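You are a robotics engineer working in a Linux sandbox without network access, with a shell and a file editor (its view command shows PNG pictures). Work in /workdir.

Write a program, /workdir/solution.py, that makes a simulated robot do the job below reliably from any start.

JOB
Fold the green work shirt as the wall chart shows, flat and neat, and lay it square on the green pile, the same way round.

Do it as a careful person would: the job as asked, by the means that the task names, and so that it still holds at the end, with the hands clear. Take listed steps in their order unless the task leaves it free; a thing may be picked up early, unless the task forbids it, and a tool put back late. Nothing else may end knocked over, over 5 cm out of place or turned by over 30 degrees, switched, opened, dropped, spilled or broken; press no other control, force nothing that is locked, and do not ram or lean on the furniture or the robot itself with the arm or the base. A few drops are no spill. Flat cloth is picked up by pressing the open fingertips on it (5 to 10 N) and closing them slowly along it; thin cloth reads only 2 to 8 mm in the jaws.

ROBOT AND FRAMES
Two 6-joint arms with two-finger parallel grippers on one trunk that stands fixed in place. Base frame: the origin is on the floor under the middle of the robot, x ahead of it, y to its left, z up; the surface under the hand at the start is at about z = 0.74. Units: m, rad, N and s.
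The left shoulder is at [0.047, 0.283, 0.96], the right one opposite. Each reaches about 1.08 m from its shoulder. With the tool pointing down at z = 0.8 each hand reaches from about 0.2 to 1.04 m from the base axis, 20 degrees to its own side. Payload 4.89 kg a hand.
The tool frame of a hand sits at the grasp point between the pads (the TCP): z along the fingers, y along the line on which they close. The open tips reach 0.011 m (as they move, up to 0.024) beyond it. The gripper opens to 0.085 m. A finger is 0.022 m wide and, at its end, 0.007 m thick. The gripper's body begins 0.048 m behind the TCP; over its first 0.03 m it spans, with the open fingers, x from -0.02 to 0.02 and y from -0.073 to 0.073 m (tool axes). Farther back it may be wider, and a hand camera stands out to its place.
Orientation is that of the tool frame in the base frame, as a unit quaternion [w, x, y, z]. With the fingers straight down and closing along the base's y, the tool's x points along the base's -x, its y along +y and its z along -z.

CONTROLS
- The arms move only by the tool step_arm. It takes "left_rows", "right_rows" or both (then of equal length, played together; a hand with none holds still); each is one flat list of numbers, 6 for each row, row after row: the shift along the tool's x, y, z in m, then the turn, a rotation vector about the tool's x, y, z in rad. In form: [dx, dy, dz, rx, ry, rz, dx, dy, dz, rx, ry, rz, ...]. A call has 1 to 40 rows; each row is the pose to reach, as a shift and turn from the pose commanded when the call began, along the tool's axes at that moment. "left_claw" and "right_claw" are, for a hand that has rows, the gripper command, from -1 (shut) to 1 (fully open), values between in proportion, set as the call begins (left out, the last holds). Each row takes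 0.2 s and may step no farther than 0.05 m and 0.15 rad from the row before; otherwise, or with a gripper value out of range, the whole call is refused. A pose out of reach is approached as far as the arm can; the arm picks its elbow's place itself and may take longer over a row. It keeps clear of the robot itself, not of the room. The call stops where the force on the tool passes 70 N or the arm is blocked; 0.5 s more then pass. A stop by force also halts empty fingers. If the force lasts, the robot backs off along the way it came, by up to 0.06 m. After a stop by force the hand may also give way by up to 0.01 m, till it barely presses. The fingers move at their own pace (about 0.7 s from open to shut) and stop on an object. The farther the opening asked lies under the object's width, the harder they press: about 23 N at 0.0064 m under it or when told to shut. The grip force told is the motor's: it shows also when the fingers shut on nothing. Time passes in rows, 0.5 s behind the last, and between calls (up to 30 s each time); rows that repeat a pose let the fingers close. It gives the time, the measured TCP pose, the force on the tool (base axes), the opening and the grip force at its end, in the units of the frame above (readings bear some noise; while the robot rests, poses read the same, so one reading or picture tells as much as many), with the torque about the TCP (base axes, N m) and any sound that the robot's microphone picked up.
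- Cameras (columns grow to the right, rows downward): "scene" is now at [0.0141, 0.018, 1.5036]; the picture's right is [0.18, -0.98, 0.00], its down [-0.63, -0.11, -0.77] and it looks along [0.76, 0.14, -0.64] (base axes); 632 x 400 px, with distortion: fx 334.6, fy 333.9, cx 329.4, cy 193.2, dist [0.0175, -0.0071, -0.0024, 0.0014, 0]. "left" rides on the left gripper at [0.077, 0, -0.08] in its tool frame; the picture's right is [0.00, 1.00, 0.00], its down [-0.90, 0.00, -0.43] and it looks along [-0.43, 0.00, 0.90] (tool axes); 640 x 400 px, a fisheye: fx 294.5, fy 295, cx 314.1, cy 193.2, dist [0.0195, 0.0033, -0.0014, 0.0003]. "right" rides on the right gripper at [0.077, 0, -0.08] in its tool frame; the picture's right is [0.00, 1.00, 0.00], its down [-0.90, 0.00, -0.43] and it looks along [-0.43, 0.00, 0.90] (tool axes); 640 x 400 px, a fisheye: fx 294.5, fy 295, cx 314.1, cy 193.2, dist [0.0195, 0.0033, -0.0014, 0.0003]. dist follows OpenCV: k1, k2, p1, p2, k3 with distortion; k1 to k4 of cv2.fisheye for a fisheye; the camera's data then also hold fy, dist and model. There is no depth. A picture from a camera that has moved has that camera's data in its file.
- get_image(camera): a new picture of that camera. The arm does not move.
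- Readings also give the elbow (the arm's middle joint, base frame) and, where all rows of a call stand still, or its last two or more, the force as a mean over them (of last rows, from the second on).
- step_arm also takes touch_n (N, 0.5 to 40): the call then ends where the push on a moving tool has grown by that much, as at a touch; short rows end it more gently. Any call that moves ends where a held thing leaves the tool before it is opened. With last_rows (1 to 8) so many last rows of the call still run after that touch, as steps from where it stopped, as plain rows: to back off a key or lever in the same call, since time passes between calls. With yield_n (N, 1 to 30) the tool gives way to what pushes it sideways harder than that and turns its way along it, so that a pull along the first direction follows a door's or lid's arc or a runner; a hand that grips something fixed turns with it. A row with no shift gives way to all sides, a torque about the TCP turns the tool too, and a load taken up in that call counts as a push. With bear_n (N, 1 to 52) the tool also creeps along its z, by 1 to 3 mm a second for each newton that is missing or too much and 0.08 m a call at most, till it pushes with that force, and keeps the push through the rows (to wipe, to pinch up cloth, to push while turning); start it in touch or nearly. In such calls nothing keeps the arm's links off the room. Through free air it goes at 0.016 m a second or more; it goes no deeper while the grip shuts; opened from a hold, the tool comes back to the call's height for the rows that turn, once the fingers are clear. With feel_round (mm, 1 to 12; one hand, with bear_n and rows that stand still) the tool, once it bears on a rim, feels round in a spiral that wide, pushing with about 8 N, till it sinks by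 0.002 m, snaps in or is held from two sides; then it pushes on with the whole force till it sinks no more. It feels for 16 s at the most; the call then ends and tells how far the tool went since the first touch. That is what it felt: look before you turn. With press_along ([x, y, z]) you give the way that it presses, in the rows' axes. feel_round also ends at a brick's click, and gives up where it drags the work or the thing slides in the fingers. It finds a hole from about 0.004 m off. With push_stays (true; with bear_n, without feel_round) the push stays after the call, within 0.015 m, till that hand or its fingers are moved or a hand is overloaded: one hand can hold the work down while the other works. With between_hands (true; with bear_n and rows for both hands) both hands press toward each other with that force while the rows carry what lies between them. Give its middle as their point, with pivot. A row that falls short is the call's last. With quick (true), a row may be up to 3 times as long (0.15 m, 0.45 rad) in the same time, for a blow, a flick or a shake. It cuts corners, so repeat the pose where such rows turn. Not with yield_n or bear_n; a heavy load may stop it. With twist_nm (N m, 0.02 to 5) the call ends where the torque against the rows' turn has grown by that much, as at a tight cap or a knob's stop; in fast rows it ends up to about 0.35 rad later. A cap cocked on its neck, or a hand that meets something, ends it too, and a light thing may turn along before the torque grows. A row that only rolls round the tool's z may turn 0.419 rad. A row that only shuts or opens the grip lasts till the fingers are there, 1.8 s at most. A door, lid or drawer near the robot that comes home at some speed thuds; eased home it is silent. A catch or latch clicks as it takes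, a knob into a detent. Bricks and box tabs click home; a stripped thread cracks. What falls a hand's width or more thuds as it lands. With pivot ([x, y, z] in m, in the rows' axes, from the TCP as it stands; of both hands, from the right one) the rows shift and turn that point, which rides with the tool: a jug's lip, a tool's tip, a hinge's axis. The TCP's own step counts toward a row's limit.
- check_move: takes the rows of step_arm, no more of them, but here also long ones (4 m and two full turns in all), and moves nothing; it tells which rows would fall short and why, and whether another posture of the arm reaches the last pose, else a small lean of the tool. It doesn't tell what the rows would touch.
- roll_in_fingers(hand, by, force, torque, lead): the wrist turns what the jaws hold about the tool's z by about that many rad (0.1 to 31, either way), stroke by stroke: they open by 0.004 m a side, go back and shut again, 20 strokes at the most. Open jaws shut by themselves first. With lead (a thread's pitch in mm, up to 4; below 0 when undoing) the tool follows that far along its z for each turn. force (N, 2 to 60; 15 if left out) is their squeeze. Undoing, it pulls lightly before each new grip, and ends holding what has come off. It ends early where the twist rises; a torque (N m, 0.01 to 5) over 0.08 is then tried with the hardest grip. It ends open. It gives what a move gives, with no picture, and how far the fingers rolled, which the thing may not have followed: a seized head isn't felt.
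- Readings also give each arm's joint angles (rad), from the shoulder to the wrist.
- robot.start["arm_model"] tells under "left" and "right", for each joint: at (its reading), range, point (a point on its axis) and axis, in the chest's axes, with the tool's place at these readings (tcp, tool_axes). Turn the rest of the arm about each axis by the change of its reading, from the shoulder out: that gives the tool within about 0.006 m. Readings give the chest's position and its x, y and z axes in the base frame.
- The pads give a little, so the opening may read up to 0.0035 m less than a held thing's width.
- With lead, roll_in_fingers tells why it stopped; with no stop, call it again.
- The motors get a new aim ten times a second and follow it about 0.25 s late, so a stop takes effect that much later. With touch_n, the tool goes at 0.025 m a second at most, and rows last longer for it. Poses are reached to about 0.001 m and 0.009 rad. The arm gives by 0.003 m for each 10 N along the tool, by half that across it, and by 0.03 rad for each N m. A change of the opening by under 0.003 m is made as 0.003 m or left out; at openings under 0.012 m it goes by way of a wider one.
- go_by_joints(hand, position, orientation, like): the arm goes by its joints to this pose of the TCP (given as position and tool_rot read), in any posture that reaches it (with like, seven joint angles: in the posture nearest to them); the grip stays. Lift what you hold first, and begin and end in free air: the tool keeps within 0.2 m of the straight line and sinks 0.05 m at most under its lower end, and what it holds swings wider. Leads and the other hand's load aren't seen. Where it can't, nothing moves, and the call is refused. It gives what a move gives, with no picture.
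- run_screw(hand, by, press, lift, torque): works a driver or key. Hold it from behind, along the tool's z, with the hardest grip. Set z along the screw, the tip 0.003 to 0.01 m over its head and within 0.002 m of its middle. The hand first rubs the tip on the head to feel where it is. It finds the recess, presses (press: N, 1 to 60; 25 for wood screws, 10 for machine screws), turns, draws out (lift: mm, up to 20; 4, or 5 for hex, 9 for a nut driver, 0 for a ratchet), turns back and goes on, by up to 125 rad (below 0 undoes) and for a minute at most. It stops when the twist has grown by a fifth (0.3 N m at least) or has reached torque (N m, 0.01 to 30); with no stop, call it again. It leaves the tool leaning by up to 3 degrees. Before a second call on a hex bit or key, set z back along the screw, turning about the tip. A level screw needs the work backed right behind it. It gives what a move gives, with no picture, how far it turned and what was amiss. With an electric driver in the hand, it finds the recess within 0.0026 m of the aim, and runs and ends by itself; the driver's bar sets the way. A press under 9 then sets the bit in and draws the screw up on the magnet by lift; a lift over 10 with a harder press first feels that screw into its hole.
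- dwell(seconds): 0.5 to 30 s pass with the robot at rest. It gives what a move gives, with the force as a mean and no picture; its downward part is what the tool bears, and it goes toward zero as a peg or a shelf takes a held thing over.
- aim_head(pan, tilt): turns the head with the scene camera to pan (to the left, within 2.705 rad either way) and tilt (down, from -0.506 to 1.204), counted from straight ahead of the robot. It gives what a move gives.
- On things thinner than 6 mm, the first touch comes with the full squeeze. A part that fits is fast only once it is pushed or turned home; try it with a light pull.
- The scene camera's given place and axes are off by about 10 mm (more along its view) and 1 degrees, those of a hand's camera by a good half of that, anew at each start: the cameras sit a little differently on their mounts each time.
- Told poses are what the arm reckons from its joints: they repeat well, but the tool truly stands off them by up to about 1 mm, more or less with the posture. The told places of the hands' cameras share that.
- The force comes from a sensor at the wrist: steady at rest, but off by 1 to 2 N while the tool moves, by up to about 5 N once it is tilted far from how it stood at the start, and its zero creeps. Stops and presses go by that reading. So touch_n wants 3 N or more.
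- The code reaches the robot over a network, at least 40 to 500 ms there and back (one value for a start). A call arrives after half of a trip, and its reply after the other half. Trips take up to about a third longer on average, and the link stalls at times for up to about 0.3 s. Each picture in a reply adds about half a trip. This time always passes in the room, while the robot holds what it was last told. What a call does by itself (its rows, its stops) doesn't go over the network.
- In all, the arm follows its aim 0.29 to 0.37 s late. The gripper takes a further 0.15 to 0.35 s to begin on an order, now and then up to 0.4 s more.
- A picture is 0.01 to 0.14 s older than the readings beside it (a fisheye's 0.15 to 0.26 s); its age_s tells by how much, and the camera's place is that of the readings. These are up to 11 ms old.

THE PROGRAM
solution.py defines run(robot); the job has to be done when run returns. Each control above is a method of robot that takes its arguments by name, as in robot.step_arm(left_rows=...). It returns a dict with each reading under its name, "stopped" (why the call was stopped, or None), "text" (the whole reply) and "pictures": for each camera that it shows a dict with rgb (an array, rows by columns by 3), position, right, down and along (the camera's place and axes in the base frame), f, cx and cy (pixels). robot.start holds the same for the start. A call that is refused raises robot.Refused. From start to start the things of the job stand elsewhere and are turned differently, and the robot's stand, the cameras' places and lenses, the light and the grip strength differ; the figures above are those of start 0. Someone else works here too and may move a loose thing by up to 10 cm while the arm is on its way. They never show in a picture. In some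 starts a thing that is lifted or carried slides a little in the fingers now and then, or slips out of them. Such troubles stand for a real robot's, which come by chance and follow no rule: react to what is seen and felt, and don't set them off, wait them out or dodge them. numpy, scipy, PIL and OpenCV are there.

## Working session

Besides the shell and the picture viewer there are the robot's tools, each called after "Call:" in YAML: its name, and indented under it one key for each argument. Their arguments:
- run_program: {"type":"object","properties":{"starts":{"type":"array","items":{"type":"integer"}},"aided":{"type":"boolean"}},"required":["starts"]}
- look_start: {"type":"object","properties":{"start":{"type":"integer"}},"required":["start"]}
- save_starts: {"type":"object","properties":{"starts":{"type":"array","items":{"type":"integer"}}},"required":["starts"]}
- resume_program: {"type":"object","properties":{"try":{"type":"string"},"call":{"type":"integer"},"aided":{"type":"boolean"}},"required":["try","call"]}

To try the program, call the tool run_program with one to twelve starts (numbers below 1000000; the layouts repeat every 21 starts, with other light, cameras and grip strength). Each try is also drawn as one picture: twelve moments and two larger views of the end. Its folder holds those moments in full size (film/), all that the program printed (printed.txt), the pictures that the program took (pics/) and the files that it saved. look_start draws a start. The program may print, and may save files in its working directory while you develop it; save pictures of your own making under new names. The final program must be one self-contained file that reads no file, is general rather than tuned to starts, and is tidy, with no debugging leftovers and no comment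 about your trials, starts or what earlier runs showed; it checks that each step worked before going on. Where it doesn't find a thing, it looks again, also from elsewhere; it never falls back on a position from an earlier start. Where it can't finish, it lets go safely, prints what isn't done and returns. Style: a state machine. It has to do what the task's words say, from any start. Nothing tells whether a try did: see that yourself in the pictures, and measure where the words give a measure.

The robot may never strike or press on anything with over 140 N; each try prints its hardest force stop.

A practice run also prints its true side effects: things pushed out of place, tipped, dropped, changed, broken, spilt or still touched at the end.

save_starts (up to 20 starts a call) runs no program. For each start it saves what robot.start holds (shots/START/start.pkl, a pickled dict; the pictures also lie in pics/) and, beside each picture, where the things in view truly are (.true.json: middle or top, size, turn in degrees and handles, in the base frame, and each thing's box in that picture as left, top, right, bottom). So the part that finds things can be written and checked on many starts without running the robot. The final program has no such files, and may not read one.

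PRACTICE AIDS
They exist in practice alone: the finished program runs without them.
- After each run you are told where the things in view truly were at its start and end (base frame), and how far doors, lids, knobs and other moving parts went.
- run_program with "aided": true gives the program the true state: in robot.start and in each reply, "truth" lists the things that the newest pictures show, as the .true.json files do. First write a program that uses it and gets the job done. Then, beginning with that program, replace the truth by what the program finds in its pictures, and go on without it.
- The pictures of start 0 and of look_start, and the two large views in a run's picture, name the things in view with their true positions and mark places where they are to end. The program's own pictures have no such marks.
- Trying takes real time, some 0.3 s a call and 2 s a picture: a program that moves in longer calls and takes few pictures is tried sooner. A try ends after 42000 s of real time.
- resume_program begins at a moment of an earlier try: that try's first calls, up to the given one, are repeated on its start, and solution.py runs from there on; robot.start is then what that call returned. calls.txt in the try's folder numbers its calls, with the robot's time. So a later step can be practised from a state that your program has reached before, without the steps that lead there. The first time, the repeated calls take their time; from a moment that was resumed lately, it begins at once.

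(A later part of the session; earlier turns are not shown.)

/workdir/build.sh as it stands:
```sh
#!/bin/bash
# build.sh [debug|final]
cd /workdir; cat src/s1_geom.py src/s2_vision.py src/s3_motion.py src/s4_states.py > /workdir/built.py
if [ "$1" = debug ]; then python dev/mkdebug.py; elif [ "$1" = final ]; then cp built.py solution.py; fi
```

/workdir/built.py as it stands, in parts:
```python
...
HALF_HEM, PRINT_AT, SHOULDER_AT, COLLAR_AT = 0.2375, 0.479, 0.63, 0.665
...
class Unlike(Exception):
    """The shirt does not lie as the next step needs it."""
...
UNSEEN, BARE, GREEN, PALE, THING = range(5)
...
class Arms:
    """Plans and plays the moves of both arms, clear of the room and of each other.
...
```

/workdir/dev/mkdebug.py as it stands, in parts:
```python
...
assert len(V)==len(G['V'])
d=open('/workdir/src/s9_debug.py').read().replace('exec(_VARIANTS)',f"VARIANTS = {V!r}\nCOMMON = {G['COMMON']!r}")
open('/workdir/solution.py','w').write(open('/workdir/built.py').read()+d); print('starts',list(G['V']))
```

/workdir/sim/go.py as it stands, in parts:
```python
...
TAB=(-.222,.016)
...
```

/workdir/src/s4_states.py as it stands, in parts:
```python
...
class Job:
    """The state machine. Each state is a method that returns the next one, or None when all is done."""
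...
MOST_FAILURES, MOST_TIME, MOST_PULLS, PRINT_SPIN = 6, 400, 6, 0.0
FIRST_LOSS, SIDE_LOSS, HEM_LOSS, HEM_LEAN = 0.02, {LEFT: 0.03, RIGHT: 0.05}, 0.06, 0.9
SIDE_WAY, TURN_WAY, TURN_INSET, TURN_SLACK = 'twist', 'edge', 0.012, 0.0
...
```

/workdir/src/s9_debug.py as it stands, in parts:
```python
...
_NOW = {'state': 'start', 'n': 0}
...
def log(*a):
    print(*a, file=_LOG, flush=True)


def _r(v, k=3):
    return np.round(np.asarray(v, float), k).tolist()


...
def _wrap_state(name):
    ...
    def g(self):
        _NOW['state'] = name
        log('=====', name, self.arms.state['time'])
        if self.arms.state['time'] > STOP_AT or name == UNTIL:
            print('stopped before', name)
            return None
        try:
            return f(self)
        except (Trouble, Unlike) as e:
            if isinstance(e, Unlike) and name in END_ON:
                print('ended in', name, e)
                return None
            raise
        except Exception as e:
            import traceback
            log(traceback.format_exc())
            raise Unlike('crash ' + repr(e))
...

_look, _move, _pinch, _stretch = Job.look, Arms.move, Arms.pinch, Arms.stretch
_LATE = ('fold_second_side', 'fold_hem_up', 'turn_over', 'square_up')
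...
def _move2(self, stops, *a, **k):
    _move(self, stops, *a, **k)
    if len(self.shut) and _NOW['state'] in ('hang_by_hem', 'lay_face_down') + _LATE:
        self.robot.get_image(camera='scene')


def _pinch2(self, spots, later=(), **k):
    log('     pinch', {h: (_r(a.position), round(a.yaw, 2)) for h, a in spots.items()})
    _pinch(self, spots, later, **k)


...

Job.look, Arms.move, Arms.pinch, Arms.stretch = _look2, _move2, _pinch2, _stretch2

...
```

View /workdir/pics/a.png

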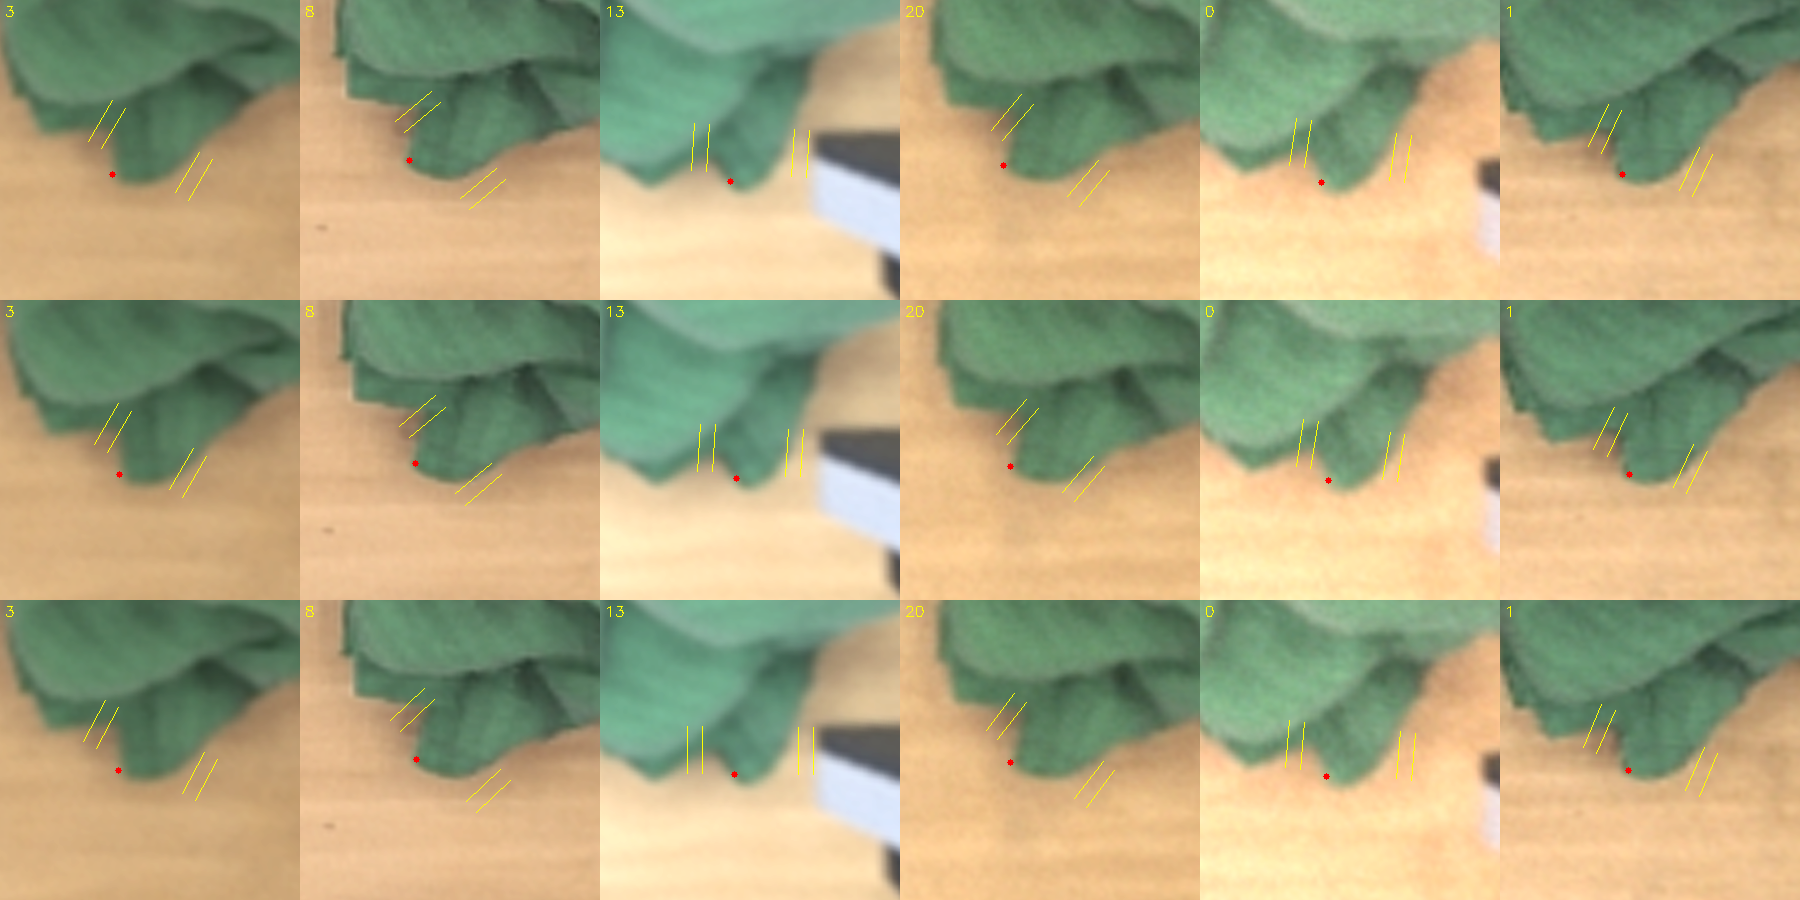

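```bash
cd /workdir && cat > src/variants.py <<'EOF'
COMMON=dict(LAX=('width','one side in'),END_ON=('square_up',),STOP_AT=185,UNTIL=None,CLOSE=True,MOST_FAILURES=6,MOST_TIME=170,MOST_PULLS=3,PRINT_SPIN=-0.15,FORCE=None)
A,B,C=(0.015,0.008,-0.1,0.036),(0.013,0.002,-0.1,0.045),(0.016,0.003,-0.15,0.04)
_V={3:('twist','edge',.9,A),4:('lean','lean',.9,B),8:('edge','corner',.3,C),13:('twist','edge',.3,A),17:('lean','corner',.9,B),18:('edge','edge',.9,C),20:('twist','corner',.3,B),0:('lean','edge',.3,A),19:('edge','lean',.9,B),12:('twist','lean',.3,C),1:('lean','edge',.9,A),5:('lean','lean',.9,C)}
V={n:dict(SIDE_WAY=a,TURN_WAY=b,HEM_LEAN=c,TAB=d) for n,(a,b,c,d) in _V.items()}
V[5]['FORCE']='tail'; V[13]['FORCE']='swap'
EOF
python - <<'EOF'
def sub(f,a,b,n=1):
    s=open(f).read(); assert s.count(a)>=1,(f,a); assert n==0 or s.count(a)==n,(f,a,s.count(a)); open(f,'w').write(s.replace(a,b))
f='/workdir/src/s9_debug.py'
sub(f,"""        try:
            return f(self)
""","""        if FORCE == 'tail' and name == 'lay_half_folded' and not _NOW.get('forced'):
            _NOW['forced'] = 1
            raise Unlike('forced')
        try:
            return f(self)
""")
sub(f,"""Job.look, Arms.move""","""_hanging = Job.hanging


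def _hanging2(self, top, kind):
    d = _hanging(self, top, kind)
    log('     hanging', kind, len(d), _r(np.percentile(d, [0, 50, 100])) if len(d) else None)
    if FORCE == 'swap' and kind == PALE and not _NOW.get('forced'):
        _NOW['forced'] = 1
        return np.full(100, PRINT_AT)
    return d


Job.hanging = _hanging2
Job.look, Arms.move""")
sub(f,"('hang_by_hem', 'lay_face_down') + _LATE","('hang_by_hem', 'lay_face_down', 'lay_diagonal', 'swap_hands') + _LATE")
EOF
./build.sh debug; cd sim; python go.py 13 debug=1 seed=3 | cut -c1-200;  python go.py 5 debug=1 | cut -c1-200
```

```text
starts [3, 4, 8, 13, 17, 18, 20, 0, 19, 12, 1, 5]
   0.0 survey 
   7.8 take_heap 
take_heap: crash TypeError('_pinch2() takes from 2 to 3 positional arguments but 4 were given')
  10.5 take_any 
  19.4 take_tail 
  32.1 pinch_tail 
  40.8 take_tail 
  54.3 pinch_tail 
  61.8 take_tail 
  75.4 pinch_tail 
  82.7 take_tail 
  96.2 pinch_tail 
 103.4 take_tail 
 116.6 pinch_tail 
 123.8 take_tail 
 137.4 pinch_tail 
 144.8 take_tail 
 158.3 pinch_tail 
 165.5 take_tail 
 179.0 pinch_tail 
Not done: the shirt does not lie folded and square on the pile.
room [-0.    -0.01   0.02   0.005  0.18 ] pile [-0.01  -0.002] -0.002
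13 pinch_tail BAD up=0 size 211x403 fill 0.67 edges(n,f,r,l) [ -38.   49. -474.  432.] yaw -140.2 collar 463 bump 74 t=202 rub 0.0 wall 34 []
   0.0 survey 
   7.8 take_heap 
take_heap: crash TypeError('_pinch2() takes from 2 to 3 positional arguments but 4 were given')
  10.5 take_any 
  19.3 take_tail 
  32.6 pinch_tail 
  40.0 take_tail 
  54.1 pinch_tail 
  61.6 take_tail 
  75.2 pinch_tail 
  82.6 take_tail 
  96.1 pinch_tail 
 103.8 take_tail 
 117.3 pinch_tail 
 124.6 take_tail 
 138.1 pinch_tail 
 145.8 take_tail 
 159.3 pinch_tail 
 167.1 take_tail 
 180.7 pinch_tail 
Not done: the shirt does not lie folded and square on the pile.
room [-0.    -0.01   0.02   0.004  0.179] pile [-0.011 -0.   ] 0.0
5 pinch_tail BAD up=1 size 151x377 fill 0.80 edges(n,f,r,l) [ -59.   68. -408.  315.] yaw 138.2 collar 416 bump 57 t=204 rub 0.0 wall 32 []Traceback (most recent call last):
  File "<stdin>", line 12, in <module>
  File "<stdin>", line 2, in sub
AssertionError: ('/workdir/src/s9_debug.py', 'Job.look, Arms.move', 2)
```

```bash
cd /workdir && python - <<'EOF'
def sub(f,a,b,n=1):
    s=open(f).read(); assert s.count(a)>=1,(f,a); assert n==0 or s.count(a)==n,(f,a,s.count(a)); open(f,'w').write(s.replace(a,b))
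f='/workdir/src/s9_debug.py'
sub(f,"""Job.look, Arms.move, Arms.pinch, Arms.stretch = _look2""","""_hanging = Job.hanging


def _hanging2(self, top, kind):
    d = _hanging(self, top, kind)
    log('     hanging', kind, len(d), _r(np.percentile(d, [0, 50, 100])) if len(d) else None)
    if FORCE == 'swap' and kind == PALE and not _NOW.get('forced'):
        _NOW['forced'] = 1
        return np.full(100, PRINT_AT)
    return d


Job.hanging = _hanging2
Job.look, Arms.move, Arms.pinch, Arms.stretch = _look2""")
sub(f,"('hang_by_hem', 'lay_face_down') + _LATE","('hang_by_hem', 'lay_face_down', 'lay_diagonal', 'swap_hands') + _LATE")
sub(f,"def _pinch2(self, spots, later=(), **k):","def _pinch2(self, spots, *a, **k):")
sub(f,"_pinch(self, spots, later, **k)","_pinch(self, spots, *a, **k)")
# sim: the tab is only where the real heap has it
EOF
grep -n "FORCE" src/s9_debug.py; ./build.sh debug; cd sim; (python go.py 13 debug=1 seed=3 > /tmp/o1 2>&1; cp /tmp/log.txt /tmp/log13.txt;  python go.py 5 debug=1 >/tmp/o2 2>&1); cut -c1-200 /tmp/o1 /tmp/o2; grep hanging /tmp/log13.txt /tmp/log.txt
```

```text
66:        if FORCE == 'tail' and name == 'lay_half_folded' and not _NOW.get('forced'):
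137:    if FORCE == 'swap' and kind == PALE and not _NOW.get('forced'):
starts [3, 4, 8, 13, 17, 18, 20, 0, 19, 12, 1, 5]
   0.0 survey 
   7.8 take_heap 
  16.7 lay_half_folded 
       stretch 0.517 {'left': array([-0.226,  0.024]), 'right': array([0.   , 0.499])}
  26.2 take_second_corner 
  36.5 hang_by_hem 
       stretch 0.458 {'left': array([-0.238,  0.   ]), 'right': array([0.238, 0.   ])}
  43.8 swap_hands 
  51.8 take_hem 
  63.6 hang_by_hem 
       stretch 0.385 {'left': array([0.238, 0.   ]), 'right': array([-0.238,  0.   ])}
hang_by_hem: the hands do not hold the two hem corners
  68.8 hand_over 
  80.3 take_any 
  93.1 take_tail 
 105.4 pinch_tail 
 112.7 lay_diagonal 
       stretch 0.564 {'left': array([-0.206,  0.083]), 'right': array([0.27 , 0.531])}
lay_diagonal: the hands do not hold the right places
 119.2 take_tail 
 131.5 pinch_tail 
 138.7 take_tail 
 151.9 pinch_tail 
 159.1 lay_diagonal 
       stretch 0.611 {'left': array([-0.205,  0.07 ]), 'right': array([0.238, 0.558])}
lay_diagonal: the hands do not hold the right places
 166.0 take_tail 
 177.9 pinch_tail 
 185.3 lay_diagonal 
stopped before lay_diagonal
room [-0.    -0.01   0.02   0.005  0.18 ] pile [-0.01  -0.002] -0.002
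13 lay_diagonal BAD up=1 size 140x361 fill 0.79 edges(n,f,r,l) [ -97.   62. -348.  294.] yaw -43.2 collar 261 bump 264 t=186 rub 0.0 wall 26 []
   0.0 survey 
   7.8 take_heap 
  15.4 lay_half_folded 
lay_half_folded: forced
  15.4 take_tail 
  29.7 pinch_tail 
  37.5 take_tail 
  51.0 pinch_tail 
  58.3 take_tail 
  71.7 pinch_tail 
  79.4 take_tail 
  93.0 pinch_tail 
 101.7 take_tail 
 115.1 pinch_tail 
 122.8 take_tail 
 137.0 pinch_tail 
 144.2 take_tail 
 157.6 pinch_tail 
 164.9 take_tail 
 178.4 pinch_tail 
Not done: the shirt does not lie folded and square on the pile.
room [-0.    -0.01   0.02   0.004  0.179] pile [-0.011 -0.   ] 0.0
5 pinch_tail BAD up=1 size 217x358 fill 0.75 edges(n,f,r,l) [ -62.   52. -364.  317.] yaw 150.3 collar 419 bump 41 t=202 rub 0.0 wall 40 []
/tmp/log13.txt:     hanging 3 0 None
/tmp/log13.txt:     hanging 2 2428 [0.11, 0.43, 0.715]
/tmp/log13.txt:     hanging 2 2556 [0.11, 0.355, 0.625]
/tmp/log13.txt:     hanging 2 2524 [0.11, 0.355, 0.705]
/tmp/log13.txt:     hanging 2 2288 [0.11, 0.415, 0.71]
/tmp/log.txt:     hanging 2 2217 [0.1, 0.345, 0.56]
/tmp/log.txt:     hanging 2 1959 [0.1, 0.29, 0.475]
/tmp/log.txt:     hanging 2 1606 [0.1, 0.275, 0.49]
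/tmp/log.txt:     hanging 2 1566 [0.1, 0.24, 0.44]
/tmp/log.txt:     hanging 2 2457 [0.1, 0.35, 0.55]
/tmp/log.txt:     hanging 2 1551 [0.1, 0.22, 0.38]
/tmp/log.txt:     hanging 2 2113 [0.1, 0.28, 0.495]
/tmp/log.txt:     hanging 2 2679 [0.1, 0.31, 0.535]
```

Call:
run_program:
  starts: [3,4,8,13,17,18,20,0,19,12,1,5]
  aided: true

```text
start 3: the program ran to its end; ended at 186 s after 96 calls; force stops 0; side effects: none; picture: runs/007_start3/film.png
truly, at the start (base frame, m): green work shirt middle [0.698, -0.039, 0.781], its own corners (two of the hem, then the upper outer ends) [[0.567, 0.018, 0.742], [0.7, -0.021, 0.741], [0.605, -0.107, 0.743], [0.637, 0.046, 0.741]], the middle of its top edge [0.837, -0.061, 0.749], 13% lying open; folded green shirt middle [0.585, -0.416, 0.769], turned -100.0 degrees; red clamp middle [0.55, 0.405, 0.749], turned -90.0 degrees; folded green shirt middle [0.601, -0.414, 0.749], turned -102.0 degrees; brass bushing middle [0.43, 0.405, 0.75], turned -90.0 degrees; nylon wheel middle [0.61, 0.475, 0.75], turned -90.0 degrees; black pulley middle [0.485, 0.475, 0.749], turned -90.0 degrees; bracket middle [0.37, 0.475, 0.749], turned -90.0 degrees
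truly, at the end (base frame, m): green work shirt middle [0.591, -0.412, 0.786], its own corners (two of the hem, then the upper outer ends) [[0.692, -0.347, 0.781], [0.636, -0.491, 0.787], [0.619, -0.582, 0.741], [0.658, -0.371, 0.787]], the middle of its top edge [0.791, -0.387, 0.746], 38% lying open; folded green shirt middle [0.584, -0.415, 0.769], turned -100.0 degrees; folded green shirt middle [0.6, -0.413, 0.749], turned -102.0 degrees
truly, parts that move: blue box right front ear turns from 90 (shut) to 0 (open) degrees: -0 at the start, -0 to -0 on the way, -0 at the end; blue box inner wall turns from 90 (shut) to 0 (open) degrees: -0 at the start, -0 to -0 on the way, -0 at the end; blue box wall top turns from 90 (shut) to 0 (open) degrees: -0 at the start, -0 to -0 on the way, -0 at the end; blue box front wall turns from 90 (shut) to 0 (open) degrees: -0 at the start, -0 to -0 on the way, -0 at the end; blue box left front ear turns from 90 (shut) to 0 (open) degrees: -0 at the start, -0 to -0 on the way, -0 at the end; blue box left side turns from 90 (shut) to 0 (open) degrees: 0 at the start, 0 to 0 on the way, 0 at the end; blue box right side turns from 90 (shut) to 0 (open) degrees: 0 at the start, 0 to 0 on the way, 0 at the end
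square_up: the right hand fell short of its aim
Not done: the shirt does not lie folded and square on the pile.
letting go: stopped in row 6 (right hand): the held thing left the tool; the commanded pose is now the measured one

start 4: the program ran to its end; ended at 206 s after 118 calls; force stops 0; side effects: work tee is still touched; picture: runs/007_start4/film.png
truly, at the start (base frame, m): green work shirt middle [0.615, 0.085, 0.781], its own corners (two of the hem, then the upper outer ends) [[0.477, 0.123, 0.742], [0.614, 0.104, 0.741], [0.532, 0.005, 0.743], [0.542, 0.161, 0.741]], the middle of its top edge [0.755, 0.082, 0.749], 13% lying open; red clamp middle [0.5, 0.455, 0.749], turned -90.0 degrees; nylon wheel middle [0.56, 0.525, 0.75], turned -90.0 degrees; brass bushing middle [0.38, 0.455, 0.75], turned -90.0 degrees; black pulley middle [0.435, 0.525, 0.749], turned -90.0 degrees; folded green shirt middle [0.566, -0.399, 0.769], turned -100.0 degrees; folded green shirt middle [0.582, -0.398, 0.749], turned -102.0 degrees; blue box inner wall middle [0.445, 0.602, 0.741], turned to -0.0 degrees (shut 90.0, open 0.0); bracket middle [0.32, 0.525, 0.749], turned -90.0 degrees; blue box right front ear middle [0.561, 0.656, 0.741], turned to -0.0 degrees (shut 90.0, open 0.0); blue box wall top middle [0.445, 0.629, 0.741], turned to -0.0 degrees (shut 90.0, open 0.0); blue box front wall middle [0.445, 0.657, 0.741], turned to -0.0 degrees (shut 90.0, open 0.0)
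truly, at the end (base frame, m): green work shirt middle [0.537, -0.378, 0.786], its own corners (two of the hem, then the upper outer ends) [[0.648, -0.24, 0.745], [0.56, -0.542, 0.745], [0.616, -0.507, 0.78], [0.662, -0.328, 0.78]], the middle of its top edge [0.756, -0.375, 0.78], 38% lying open; folded green shirt middle [0.566, -0.4, 0.769], turned -100.0 degrees; folded green shirt middle [0.582, -0.398, 0.749], turned -102.0 degrees
truly, parts that move: blue box inner wall turns from 90 (shut) to 0 (open) degrees: -0 at the start, -0 to -0 on the way, -0 at the end; blue box right front ear turns from 90 (shut) to 0 (open) degrees: -0 at the start, -0 to -0 on the way, -0 at the end; blue box wall top turns from 90 (shut) to 0 (open) degrees: -0 at the start, -0 to -0 on the way, -0 at the end; blue box front wall turns from 90 (shut) to 0 (open) degrees: -0 at the start, -0 to -0 on the way, -0 at the end; blue box left front ear turns from 90 (shut) to 0 (open) degrees: -0 at the start, -0 to -0 on the way, -0 at the end; blue box right side turns from 90 (shut) to 0 (open) degrees: 0 at the start, 0 to 0 on the way, 0 at the end; blue box left side turns from 90 (shut) to 0 (open) degrees: 0 at the start, 0 to 0 on the way, 0 at the end
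stopped before square_up

start 8: the program ran to its end; ended at 201 s after 92 calls; force stops 0; side effects: none; picture: runs/007_start8/film.png
truly, at the start (base frame, m): green work shirt middle [0.468, 0.032, 0.781], its own corners (two of the hem, then the upper outer ends) [[0.361, 0.126, 0.742], [0.476, 0.048, 0.741], [0.358, -0.004, 0.743], [0.436, 0.132, 0.741]], the middle of its top edge [0.593, -0.033, 0.749], 13% lying open; red clamp middle [0.45, 0.405, 0.749], turned -90.0 degrees; folded green shirt middle [0.566, -0.456, 0.769], turned -97.0 degrees; nylon wheel middle [0.51, 0.475, 0.75], turned -90.0 degrees; folded green shirt middle [0.582, -0.457, 0.749], turned -100.0 degrees; brass bushing middle [0.33, 0.405, 0.75], turned -90.0 degrees; black pulley middle [0.385, 0.475, 0.749], turned -90.0 degrees
truly, at the end (base frame, m): green work shirt middle [0.546, -0.043, 0.767], its own corners (two of the hem, then the upper outer ends) [[0.584, -0.043, 0.744], [0.592, -0.193, 0.742], [0.599, -0.061, 0.742], [0.568, -0.065, 0.767]], the middle of its top edge [0.669, -0.038, 0.751], 18% lying open; brass bushing middle [0.33, 0.405, 0.75], turned -90.0 degrees; red clamp middle [0.45, 0.405, 0.749], turned -90.0 degrees
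truly, parts that move: blue box inner wall turns from 90 (shut) to 0 (open) degrees: -0 at the start, -0 to -0 on the way, -0 at the end; blue box wall top turns from 90 (shut) to 0 (open) degrees: -0 at the start, -0 to -0 on the way, -0 at the end; blue box right front ear turns from 90 (shut) to 0 (open) degrees: -0 at the start, -0 to -0 on the way, -0 at the end; blue box front wall turns from 90 (shut) to 0 (open) degrees: -0 at the start, -0 to -0 on the way, -0 at the end; blue box left front ear turns from 90 (shut) to 0 (open) degrees: -0 at the start, -0 to -0 on the way, -0 at the end; blue box right side turns from 90 (shut) to 0 (open) degrees: 0 at the start, 0 to 0 on the way, 0 at the end; blue box left side turns from 90 (shut) to 0 (open) degrees: 0 at the start, 0 to 0 on the way, 0 at the end
turn_over: the left hand fell short of its aim
take_any: the left hand fell short of its aim
Not done: the shirt does not lie folded and square on the pile.

start 13: the program ran to its end; ended at 195 s after 90 calls; force stops 0; side effects: none; picture: runs/007_start13/film.png
truly, at the start (base frame, m): green work shirt middle [0.682, 0.033, 0.781], its own corners (two of the hem, then the upper outer ends) [[0.54, 0.018, 0.742], [0.675, 0.049, 0.741], [0.635, -0.073, 0.743], [0.587, 0.077, 0.741]], the middle of its top edge [0.814, 0.081, 0.749], 13% lying open; red clamp middle [0.55, 0.405, 0.749], turned -90.0 degrees; folded green shirt middle [0.559, -0.472, 0.769], turned -83.0 degrees; folded green shirt middle [0.574, -0.459, 0.749], turned -85.0 degrees; brass bushing middle [0.43, 0.405, 0.75], turned -90.0 degrees; nylon wheel middle [0.61, 0.475, 0.75], turned -90.0 degrees; black pulley middle [0.485, 0.475, 0.749],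 turned -90.0 degrees
truly, at the end (base frame, m): green work shirt middle [0.685, -0.074, 0.768], its own corners (two of the hem, then the upper outer ends) [[0.393, 0.066, 0.751], [0.733, -0.005, 0.744], [0.82, -0.15, 0.741], [0.624, -0.07, 0.741]], the middle of its top edge [0.8, -0.116, 0.761], 20% lying open; brass bushing middle [0.43, 0.405, 0.75], turned -90.0 degrees; red clamp middle [0.55, 0.405, 0.749], turned -90.0 degrees
truly, parts that move: blue box right front ear turns from 90 (shut) to 0 (open) degrees: -0 at the start, -0 to -0 on the way, -0 at the end; blue box inner wall turns from 90 (shut) to 0 (open) degrees: -0 at the start, -0 to -0 on the way, -0 at the end; blue box wall top turns from 90 (shut) to 0 (open) degrees: -0 at the start, -0 to -0 on the way, -0 at the end; blue box front wall turns from 90 (shut) to 0 (open) degrees: -0 at the start, -0 to -0 on the way, -0 at the end; blue box right side turns from 90 (shut) to 0 (open) degrees: 0 at the start, 0 to 0 on the way, 0 at the end; blue box left front ear turns from 90 (shut) to 0 (open) degrees: -0 at the start, -0 to -0 on the way, -0 at the end; blue box left side turns from 90 (shut) to 0 (open) degrees: 0 at the start, 0 to 0 on the way, 0 at the end
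swap_hands: the left hand fell short of its aim
hang_by_hem: the hands do not hold the two hem corners
Not done: the shirt does not lie folded and square on the pile.

start 17: the program ran to its end; ended at 193 s after 107 calls; force stops 0; side effects: work tee is still touched; picture: runs/007_start17/film.png
truly, at the start (base frame, m): green work shirt middle [0.573, 0.043, 0.781], its own corners (two of the hem, then the upper outer ends) [[0.431, 0.058, 0.742], [0.57, 0.061, 0.741], [0.505, -0.05, 0.743], [0.489, 0.106, 0.741]], the middle of its top edge [0.712, 0.063, 0.749], 13% lying open; red clamp middle [0.45, 0.405, 0.749], turned -90.0 degrees; nylon wheel middle [0.51, 0.475, 0.75], turned -90.0 degrees; brass bushing middle [0.33, 0.405, 0.75], turned -90.0 degrees; black pulley middle [0.385, 0.475, 0.749], turned -90.0 degrees; folded green shirt middle [0.484, -0.481, 0.769], turned -82.0 degrees
truly, at the end (base frame, m): green work shirt middle [0.66, 0.011, 0.808], its own corners (two of the hem, then the upper outer ends) [[0.602, 0.253, 0.749], [0.701, 0.301, 0.841], [0.56, -0.07, 0.742], [0.661, -0.062, 0.741]], the middle of its top edge [0.642, -0.175, 0.77], 24% lying open; nylon wheel middle [0.51, 0.475, 0.75], turned -90.0 degrees; red clamp middle [0.45, 0.405, 0.749], turned -90.0 degrees; blue box right front ear middle [0.511, 0.606, 0.741], turned to -0.0 degrees (shut 90.0, open 0.0); folded green shirt middle [0.484, -0.481, 0.769], turned -82.0 degrees; folded green shirt middle [0.499, -0.467, 0.749], turned -85.0 degrees; black pulley middle [0.385, 0.475, 0.749], turned -90.0 degrees; blue box inner wall middle [0.395, 0.552, 0.741], turned to -0.0 degrees (shut 90.0, open 0.0); blue box wall top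 middle [0.395, 0.579, 0.741], turned to -0.0 degrees (shut 90.0, open 0.0); blue box front wall middle [0.395, 0.607, 0.741], turned to -0.0 degrees (shut 90.0, open 0.0); brass bushing middle [0.33, 0.405, 0.75], turned -90.0 degrees; blue box right side middle [0.511, 0.718, 0.741], turned to 0.0 degrees (shut 90.0, open 0.0)
truly, parts that move: blue box inner wall turns from 90 (shut) to 0 (open) degrees: -0 at the start, -0 to -0 on the way, -0 at the end; blue box wall top turns from 90 (shut) to 0 (open) degrees: -0 at the start, -0 to -0 on the way, -0 at the end; blue box right front ear turns from 90 (shut) to 0 (open) degrees: -0 at the start, -0 to -0 on the way, -0 at the end; blue box front wall turns from 90 (shut) to 0 (open) degrees: -0 at the start, -0 to -0 on the way, -0 at the end; blue box left front ear turns from 90 (shut) to 0 (open) degrees: -0 at the start, -0 to -0 on the way, -0 at the end; blue box right side turns from 90 (shut) to 0 (open) degrees: 0 at the start, 0 to 0 on the way, 0 at the end; blue box left side turns from 90 (shut) to 0 (open) degrees: 0 at the start, 0 to 0 on the way, 0 at the end
square_up: stopped in row 6 (left hand): the arm was blocked (arm near the other arm); the commanded pose is now the measured one
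stopped before take_collar

start 18: the program ran to its end; ended at 216 s after 99 calls; force stops 0; side effects: none; picture: runs/007_start18/film.png
truly, at the start (base frame, m): green work shirt middle [0.717, 0.029, 0.781], its own corners (two of the hem, then the upper outer ends) [[0.591, 0.096, 0.742], [0.72, 0.047, 0.741], [0.619, -0.032, 0.743], [0.662, 0.119, 0.741]], the middle of its top edge [0.853, -0.004, 0.749], 13% lying open; red clamp middle [0.6, 0.455, 0.749], turned -90.0 degrees; nylon wheel middle [0.66, 0.525, 0.75], turned -90.0 degrees; brass bushing middle [0.48, 0.455, 0.75], turned -90.0 degrees; black pulley middle [0.535, 0.525, 0.749], turned -90.0 degrees; folded green shirt middle [0.599, -0.332, 0.769], turned -91.0 degrees; folded green shirt middle [0.616, -0.33, 0.749], turned -93.0 degrees; blue box inner wall middle [0.545, 0.602, 0.741], turned to -0.0 degrees (shut 90.0, open 0.0); bracket middle [0.42, 0.525, 0.749], turned -90.0 degrees; blue box wall top middle [0.545, 0.629, 0.741], turned to -0.0 degrees (shut 90.0, open 0.0); blue box right front ear middle [0.661, 0.656, 0.741], turned to -0.0 degrees (shut 90.0, open 0.0); blue box front wall middle [0.545, 0.657, 0.741], turned to -0.0 degrees (shut 90.0, open 0.0)
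truly, at the end (base frame, m): green work shirt middle [0.612, -0.312, 0.787], its own corners (two of the hem, then the upper outer ends) [[0.702, -0.203, 0.784], [0.674, -0.405, 0.786], [0.727, -0.45, 0.781], [0.702, -0.265, 0.78]], the middle of its top edge [0.81, -0.29, 0.749], 37% lying open; folded green shirt middle [0.616, -0.32, 0.769], turned -87.0 degrees; folded green shirt middle [0.626, -0.317, 0.749], turned -89.0 degrees
truly, parts that move: blue box inner wall turns from 90 (shut) to 0 (open) degrees: -0 at the start, -0 to -0 on the way, -0 at the end; blue box wall top turns from 90 (shut) to 0 (open) degrees: -0 at the start, -0 to -0 on the way, -0 at the end; blue box right front ear turns from 90 (shut) to 0 (open) degrees: -0 at the start, -0 to -0 on the way, -0 at the end; blue box front wall turns from 90 (shut) to 0 (open) degrees: -0 at the start, -0 to -0 on the way, -0 at the end; blue box left front ear turns from 90 (shut) to 0 (open) degrees: -0 at the start, -0 to -0 on the way, -0 at the end; blue box left side turns from 90 (shut) to 0 (open) degrees: 0 at the start, 0 to 0 on the way, 0 at the end; blue box right side turns from 90 (shut) to 0 (open) degrees: 0 at the start, 0 to 0 on the way, 0 at the end
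square_up: the right hand is empty
Not done: the shirt does not lie folded and square on the pile.

start 20: the program ran to its end; ended at 179 s after 105 calls; force stops 0; side effects: none; picture: runs/007_start20/film.png
truly, at the start (base frame, m): green work shirt middle [0.593, 0.003, 0.781], its own corners (two of the hem, then the upper outer ends) [[0.483, 0.094, 0.742], [0.6, 0.02, 0.741], [0.485, -0.037, 0.743], [0.558, 0.102, 0.741]], the middle of its top edge [0.72, -0.058, 0.749], 13% lying open; folded green shirt middle [0.597, -0.516, 0.769], turned -83.0 degrees; folded green shirt middle [0.611, -0.503, 0.749], turned -86.0 degrees; red clamp middle [0.5, 0.355, 0.749], turned -90.0 degrees; nylon wheel middle [0.56, 0.425, 0.75], turned -90.0 degrees; black pulley middle [0.435, 0.425, 0.749], turned -90.0 degrees
truly, at the end (base frame, m): green work shirt middle [0.546, -0.514, 0.786], its own corners (two of the hem, then the upper outer ends) [[0.604, -0.385, 0.782], [0.656, -0.649, 0.758], [0.664, -0.56, 0.788], [0.623, -0.402, 0.78]], the middle of its top edge [0.751, -0.514, 0.781], 36% lying open; folded green shirt middle [0.597, -0.516, 0.769], turned -83.0 degrees; folded green shirt middle [0.611, -0.503, 0.749], turned -86.0 degrees
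truly, parts that move: blue box inner wall turns from 90 (shut) to 0 (open) degrees: -0 at the start, -0 to -0 on the way, -0 at the end; blue box right front ear turns from 90 (shut) to 0 (open) degrees: -0 at the start, -0 to -0 on the way, -0 at the end; blue box wall top turns from 90 (shut) to 0 (open) degrees: -0 at the start, -0 to -0 on the way, -0 at the end; blue box left front ear turns from 90 (shut) to 0 (open) degrees: -0 at the start, -0 to -0 on the way, -0 at the end; blue box front wall turns from 90 (shut) to 0 (open) degrees: -0 at the start, -0 to -0 on the way, -0 at the end; blue box right side turns from 90 (shut) to 0 (open) degrees: 0 at the start, 0 to 0 on the way, 0 at the end; blue box left side turns from 90 (shut) to 0 (open) degrees: 0 at the start, 0 to 0 on the way, 0 at the end
ended in square_up the chest does not lie flat on top

start 0: the program ran to its end; ended at 190 s after 87 calls; force stops 0; side effects: work tee is still touched; picture: runs/007_start0/film.png
truly, at the start (base frame, m): green work shirt middle [0.707, 0.034, 0.781], its own corners (two of the hem, then the upper outer ends) [[0.564, 0.043, 0.742], [0.702, 0.052, 0.741], [0.642, -0.062, 0.743], [0.62, 0.093, 0.741]], the middle of its top edge [0.844, 0.06, 0.749], 13% lying open; brass bushing middle [0.48, 0.455, 0.75], turned -90.0 degrees; red clamp middle [0.6, 0.455, 0.749], turned -90.0 degrees; black pulley middle [0.535, 0.525, 0.749], turned -90.0 degrees; bracket middle [0.42, 0.525, 0.749], turned -90.0 degrees; nylon wheel middle [0.66, 0.525, 0.75], turned -90.0 degrees; folded green shirt middle [0.68, -0.424, 0.769], turned -95.0 degrees
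truly, at the end (base frame, m): green work shirt middle [0.648, -0.431, 0.786], its own corners (two of the hem, then the upper outer ends) [[0.733, -0.311, 0.781], [0.693, -0.568, 0.746], [0.736, -0.57, 0.776], [0.71, -0.369, 0.792]], the middle of its top edge [0.861, -0.402, 0.777], 39% lying open; folded green shirt middle [0.67, -0.426, 0.769], turned -92.0 degrees; folded green shirt middle [0.687, -0.425, 0.749], turned -94.0 degrees
truly, parts that move: blue box inner wall turns from 90 (shut) to 0 (open) degrees: -0 at the start, -0 to -0 on the way, -0 at the end; blue box wall top turns from 90 (shut) to 0 (open) degrees: -0 at the start, -0 to -0 on the way, -0 at the end; blue box left front ear turns from 90 (shut) to 0 (open) degrees: -0 at the start, -0 to -0 on the way, -0 at the end; blue box front wall turns from 90 (shut) to 0 (open) degrees: -0 at the start, -0 to -0 on the way, -0 at the end; blue box right front ear turns from 90 (shut) to 0 (open) degrees: -0 at the start, -0 to -0 on the way, -0 at the end; blue box left side turns from 90 (shut) to 0 (open) degrees: 0 at the start, 0 to 0 on the way, 0 at the end; blue box right side turns from 90 (shut) to 0 (open) degrees: 0 at the start, 0 to 0 on the way, 0 at the end
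stopped before square_up

start 19: the program ran to its end; ended at 207 s after 86 calls; force stops 0; side effects: none; picture: runs/007_start19/film.png
truly, at the start (base frame, m): green work shirt middle [0.722, -0.098, 0.781], its own corners (two of the hem, then the upper outer ends) [[0.589, -0.048, 0.742], [0.723, -0.079, 0.741], [0.633, -0.171, 0.743], [0.657, -0.016, 0.741]], the middle of its top edge [0.862, -0.113, 0.749], 13% lying open; red clamp middle [0.6, 0.355, 0.749], turned -90.0 degrees; brass bushing middle [0.48, 0.355, 0.75], turned -90.0 degrees; nylon wheel middle [0.66, 0.425, 0.75], turned -90.0 degrees; black pulley middle [0.535, 0.425, 0.749], turned -90.0 degrees; folded green shirt middle [0.685, -0.51, 0.769], turned -79.0 degrees; folded green shirt middle [0.698, -0.497, 0.749], turned -81.0 degrees; bracket middle [0.42, 0.425, 0.749], turned -90.0 degrees; blue box inner wall middle [0.545, 0.502, 0.741], turned to -0.0 degrees (shut 90.0, open 0.0); blue box wall top middle [0.545, 0.529, 0.741], turned to -0.0 degrees (shut 90.0, open 0.0)
truly, at the end (base frame, m): green work shirt middle [0.672, -0.028, 0.767], its own corners (two of the hem, then the upper outer ends) [[0.688, -0.04, 0.741], [0.825, 0.013, 0.742], [0.745, -0.182, 0.751], [0.552, -0.025, 0.741]], the middle of its top edge [0.715, -0.132, 0.806], 21% lying open; brass bushing middle [0.48, 0.355, 0.75], turned -90.0 degrees; red clamp middle [0.6, 0.355, 0.749], turned -90.0 degrees; bracket middle [0.42, 0.425, 0.749], turned -90.0 degrees; black pulley middle [0.535, 0.425, 0.749], turned -90.0 degrees
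truly, parts that move: blue box inner wall turns from 90 (shut) to 0 (open) degrees: -0 at the start, -0 to -0 on the way, -0 at the end; blue box wall top turns from 90 (shut) to 0 (open) degrees: -0 at the start, -0 to -0 on the way, -0 at the end; blue box right front ear turns from 90 (shut) to 0 (open) degrees: -0 at the start, -0 to -0 on the way, -0 at the end; blue box front wall turns from 90 (shut) to 0 (open) degrees: -0 at the start, -0 to -0 on the way, -0 at the end; blue box right side turns from 90 (shut) to 0 (open) degrees: 0 at the start, 0 to 0 on the way, 0 at the end; blue box left front ear turns from 90 (shut) to 0 (open) degrees: -0 at the start, -0 to -0 on the way, -0 at the end
hang_by_hem: the hands do not hold the two hem corners
hang_by_hem: the hands do not hold the two hem corners
Not done: the shirt does not lie folded and square on the pile.

start 12: the program ran to its end; ended at 204 s after 100 calls; force stops 0; side effects: work tee is still touched; picture: runs/007_start12/film.png
truly, at the start (base frame, m): green work shirt middle [0.631, -0.244, 0.781], its own corners (two of the hem, then the upper outer ends) [[0.502, -0.183, 0.742], [0.634, -0.226, 0.741], [0.536, -0.309, 0.743], [0.573, -0.157, 0.741]], the middle of its top edge [0.769, -0.272, 0.749], 13% lying open; red clamp middle [0.55, 0.205, 0.749], turned -90.0 degrees; brass bushing middle [0.43, 0.205, 0.75], turned -90.0 degrees; nylon wheel middle [0.61, 0.275, 0.75], turned -90.0 degrees; black pulley middle [0.485, 0.275, 0.749], turned -90.0 degrees; bracket middle [0.37, 0.275, 0.749], turned -90.0 degrees; blue box inner wall middle [0.495, 0.352, 0.741], turned to -0.0 degrees (shut 90.0, open 0.0); blue box wall top middle [0.495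, 0.379, 0.741], turned to -0.0 degrees (shut 90.0, open 0.0); folded green shirt middle [0.611, -0.627, 0.769], turned -92.0 degrees; blue box right front ear middle [0.611, 0.406, 0.741], turned to -0.0 degrees (shut 90.0, open 0.0); blue box front wall middle [0.495, 0.407, 0.741], turned to -0.0 degrees (shut 90.0, open 0.0); folded green shirt middle [0.628, -0.626, 0.749], turned -95.0 degrees
truly, at the end (base frame, m): green work shirt middle [0.528, -0.598, 0.78], its own corners (two of the hem, then the upper outer ends) [[0.525, -0.363, 0.756], [0.529, -0.748, 0.781], [0.624, -0.716, 0.78], [0.585, -0.483, 0.761]], the middle of its top edge [0.747, -0.661, 0.781], 40% lying open; folded green shirt middle [0.612, -0.627, 0.769], turned -92.0 degrees; folded green shirt middle [0.628, -0.626, 0.749], turned -95.0 degrees
truly, parts that move: blue box inner wall turns from 90 (shut) to 0 (open) degrees: -0 at the start, -0 to -0 on the way, -0 at the end; blue box wall top turns from 90 (shut) to 0 (open) degrees: -0 at the start, -0 to -0 on the way, -0 at the end; blue box right front ear turns from 90 (shut) to 0 (open) degrees: -0 at the start, -0 to -0 on the way, -0 at the end; blue box front wall turns from 90 (shut) to 0 (open) degrees: -0 at the start, -0 to -0 on the way, -0 at the end; blue box left front ear turns from 90 (shut) to 0 (open) degrees: -0 at the start, -0 to -0 on the way, -0 at the end; blue box left side turns from 90 (shut) to 0 (open) degrees: 0 at the start, 0 to 0 on the way, 0 at the end; blue box right side turns from 90 (shut) to 0 (open) degrees: 0 at the start, 0 to 0 on the way, 0 at the end
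stopped before square_up

start 1: the program ran to its end; ended at 182 s after 105 calls; force stops 0; side effects: none; picture: runs/007_start1/film.png
truly, at the start (base frame, m): green work shirt middle [0.713, -0.326, 0.781], its own corners (two of the hem, then the upper outer ends) [[0.576, -0.284, 0.742], [0.713, -0.307, 0.741], [0.628, -0.404, 0.743], [0.642, -0.248, 0.741]], the middle of its top edge [0.853, -0.333, 0.749], 13% lying open; brass bushing middle [0.53, 0.105, 0.75], turned -90.0 degrees; red clamp middle [0.65, 0.105, 0.749], turned -90.0 degrees; black pulley middle [0.585, 0.175, 0.749], turned -90.0 degrees; bracket middle [0.47, 0.175, 0.749], turned -90.0 degrees; nylon wheel middle [0.71, 0.175, 0.75], turned -90.0 degrees; blue box inner wall middle [0.595, 0.252, 0.741], turned to -0.0 degrees (shut 90.0, open 0.0); blue box wall top middle [0.595, 0.279, 0.741], turned to -0.0 degrees (shut 90.0, open 0.0); blue box front wall middle [0.595, 0.307, 0.741], turned to -0.0 degrees (shut 90.0, open 0.0); blue box left front ear middle [0.479, 0.306, 0.741], turned to -0.0 degrees (shut 90.0, open 0.0)
truly, at the end (base frame, m): green work shirt middle [0.573, -0.471, 0.755], its own corners (two of the hem, then the upper outer ends) [[0.679, -0.384, 0.749], [0.642, -0.604, 0.758], [0.676, -0.533, 0.743], [0.626, -0.435, 0.75]], the middle of its top edge [0.773, -0.448, 0.742], 36% lying open; folded green shirt middle [0.757, -0.763, 0.769], turned -94.0 degrees; folded green shirt middle [0.773, -0.763, 0.749], turned -97.0 degrees
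truly, parts that move: blue box inner wall turns from 90 (shut) to 0 (open) degrees: -0 at the start, -0 to -0 on the way, -0 at the end; blue box wall top turns from 90 (shut) to 0 (open) degrees: -0 at the start, -0 to -0 on the way, -0 at the end; blue box front wall turns from 90 (shut) to 0 (open) degrees: -0 at the start, -0 to -0 on the way, -0 at the end; blue box left front ear turns from 90 (shut) to 0 (open) degrees: -0 at the start, -0 to -0 on the way, -0 at the end; blue box right front ear turns from 90 (shut) to 0 (open) degrees: -0 at the start, -0 to -0 on the way, -0 at the end; blue box left side turns from 90 (shut) to 0 (open) degrees: 0 at the start, 0 to 0 on the way, 0 at the end; blue box right side turns from 90 (shut) to 0 (open) degrees: 0 at the start, 0 to 0 on the way, 0 at the end
square_up: the right hand did not catch the cloth
ended in square_up the chest does not lie flat on top

start 5: the program ran to its end; ended at 205 s after 107 calls; force stops 0; side effects: work tee is still touched; picture: runs/007_start5/film.png
truly, at the start (base frame, m): green work shirt middle [0.572, 0.045, 0.781], its own corners (two of the hem, then the upper outer ends) [[0.432, 0.072, 0.742], [0.57, 0.064, 0.741], [0.496, -0.042, 0.743], [0.493, 0.115, 0.741]], the middle of its top edge [0.712, 0.054, 0.749], 13% lying open; red clamp middle [0.45, 0.405, 0.749], turned -90.0 degrees; folded green shirt middle [0.464, -0.38, 0.769], turned -90.0 degrees; nylon wheel middle [0.51, 0.475, 0.75], turned -90.0 degrees; folded green shirt middle [0.481, -0.376, 0.749], turned -92.0 degrees; brass bushing middle [0.33, 0.405, 0.75], turned -90.0 degrees; black pulley middle [0.385, 0.475, 0.749], turned -90.0 degrees
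truly, at the end (base frame, m): green work shirt middle [0.471, -0.391, 0.782], its own corners (two of the hem, then the upper outer ends) [[0.536, -0.23, 0.755], [0.49, -0.523, 0.752], [0.541, -0.47, 0.783], [0.598, -0.209, 0.742]], the middle of its top edge [0.677, -0.469, 0.761], 42% lying open; folded green shirt middle [0.464, -0.38, 0.769], turned -90.0 degrees; folded green shirt middle [0.481, -0.376, 0.749], turned -92.0 degrees
truly, parts that move: blue box right front ear turns from 90 (shut) to 0 (open) degrees: -0 at the start, -0 to -0 on the way, -0 at the end; blue box inner wall turns from 90 (shut) to 0 (open) degrees: -0 at the start, -0 to -0 on the way, -0 at the end; blue box wall top turns from 90 (shut) to 0 (open) degrees: -0 at the start, -0 to -0 on the way, -0 at the end; blue box front wall turns from 90 (shut) to 0 (open) degrees: -0 at the start, -0 to -0 on the way, -0 at the end; blue box right side turns from 90 (shut) to 0 (open) degrees: 0 at the start, 0 to 0 on the way, 0 at the end; blue box left front ear turns from 90 (shut) to 0 (open) degrees: -0 at the start, -0 to -0 on the way, -0 at the end; blue box left side turns from 90 (shut) to 0 (open) degrees: 0 at the start, 0 to 0 on the way, 0 at the end
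lay_half_folded: forced
stopped before square_up
```

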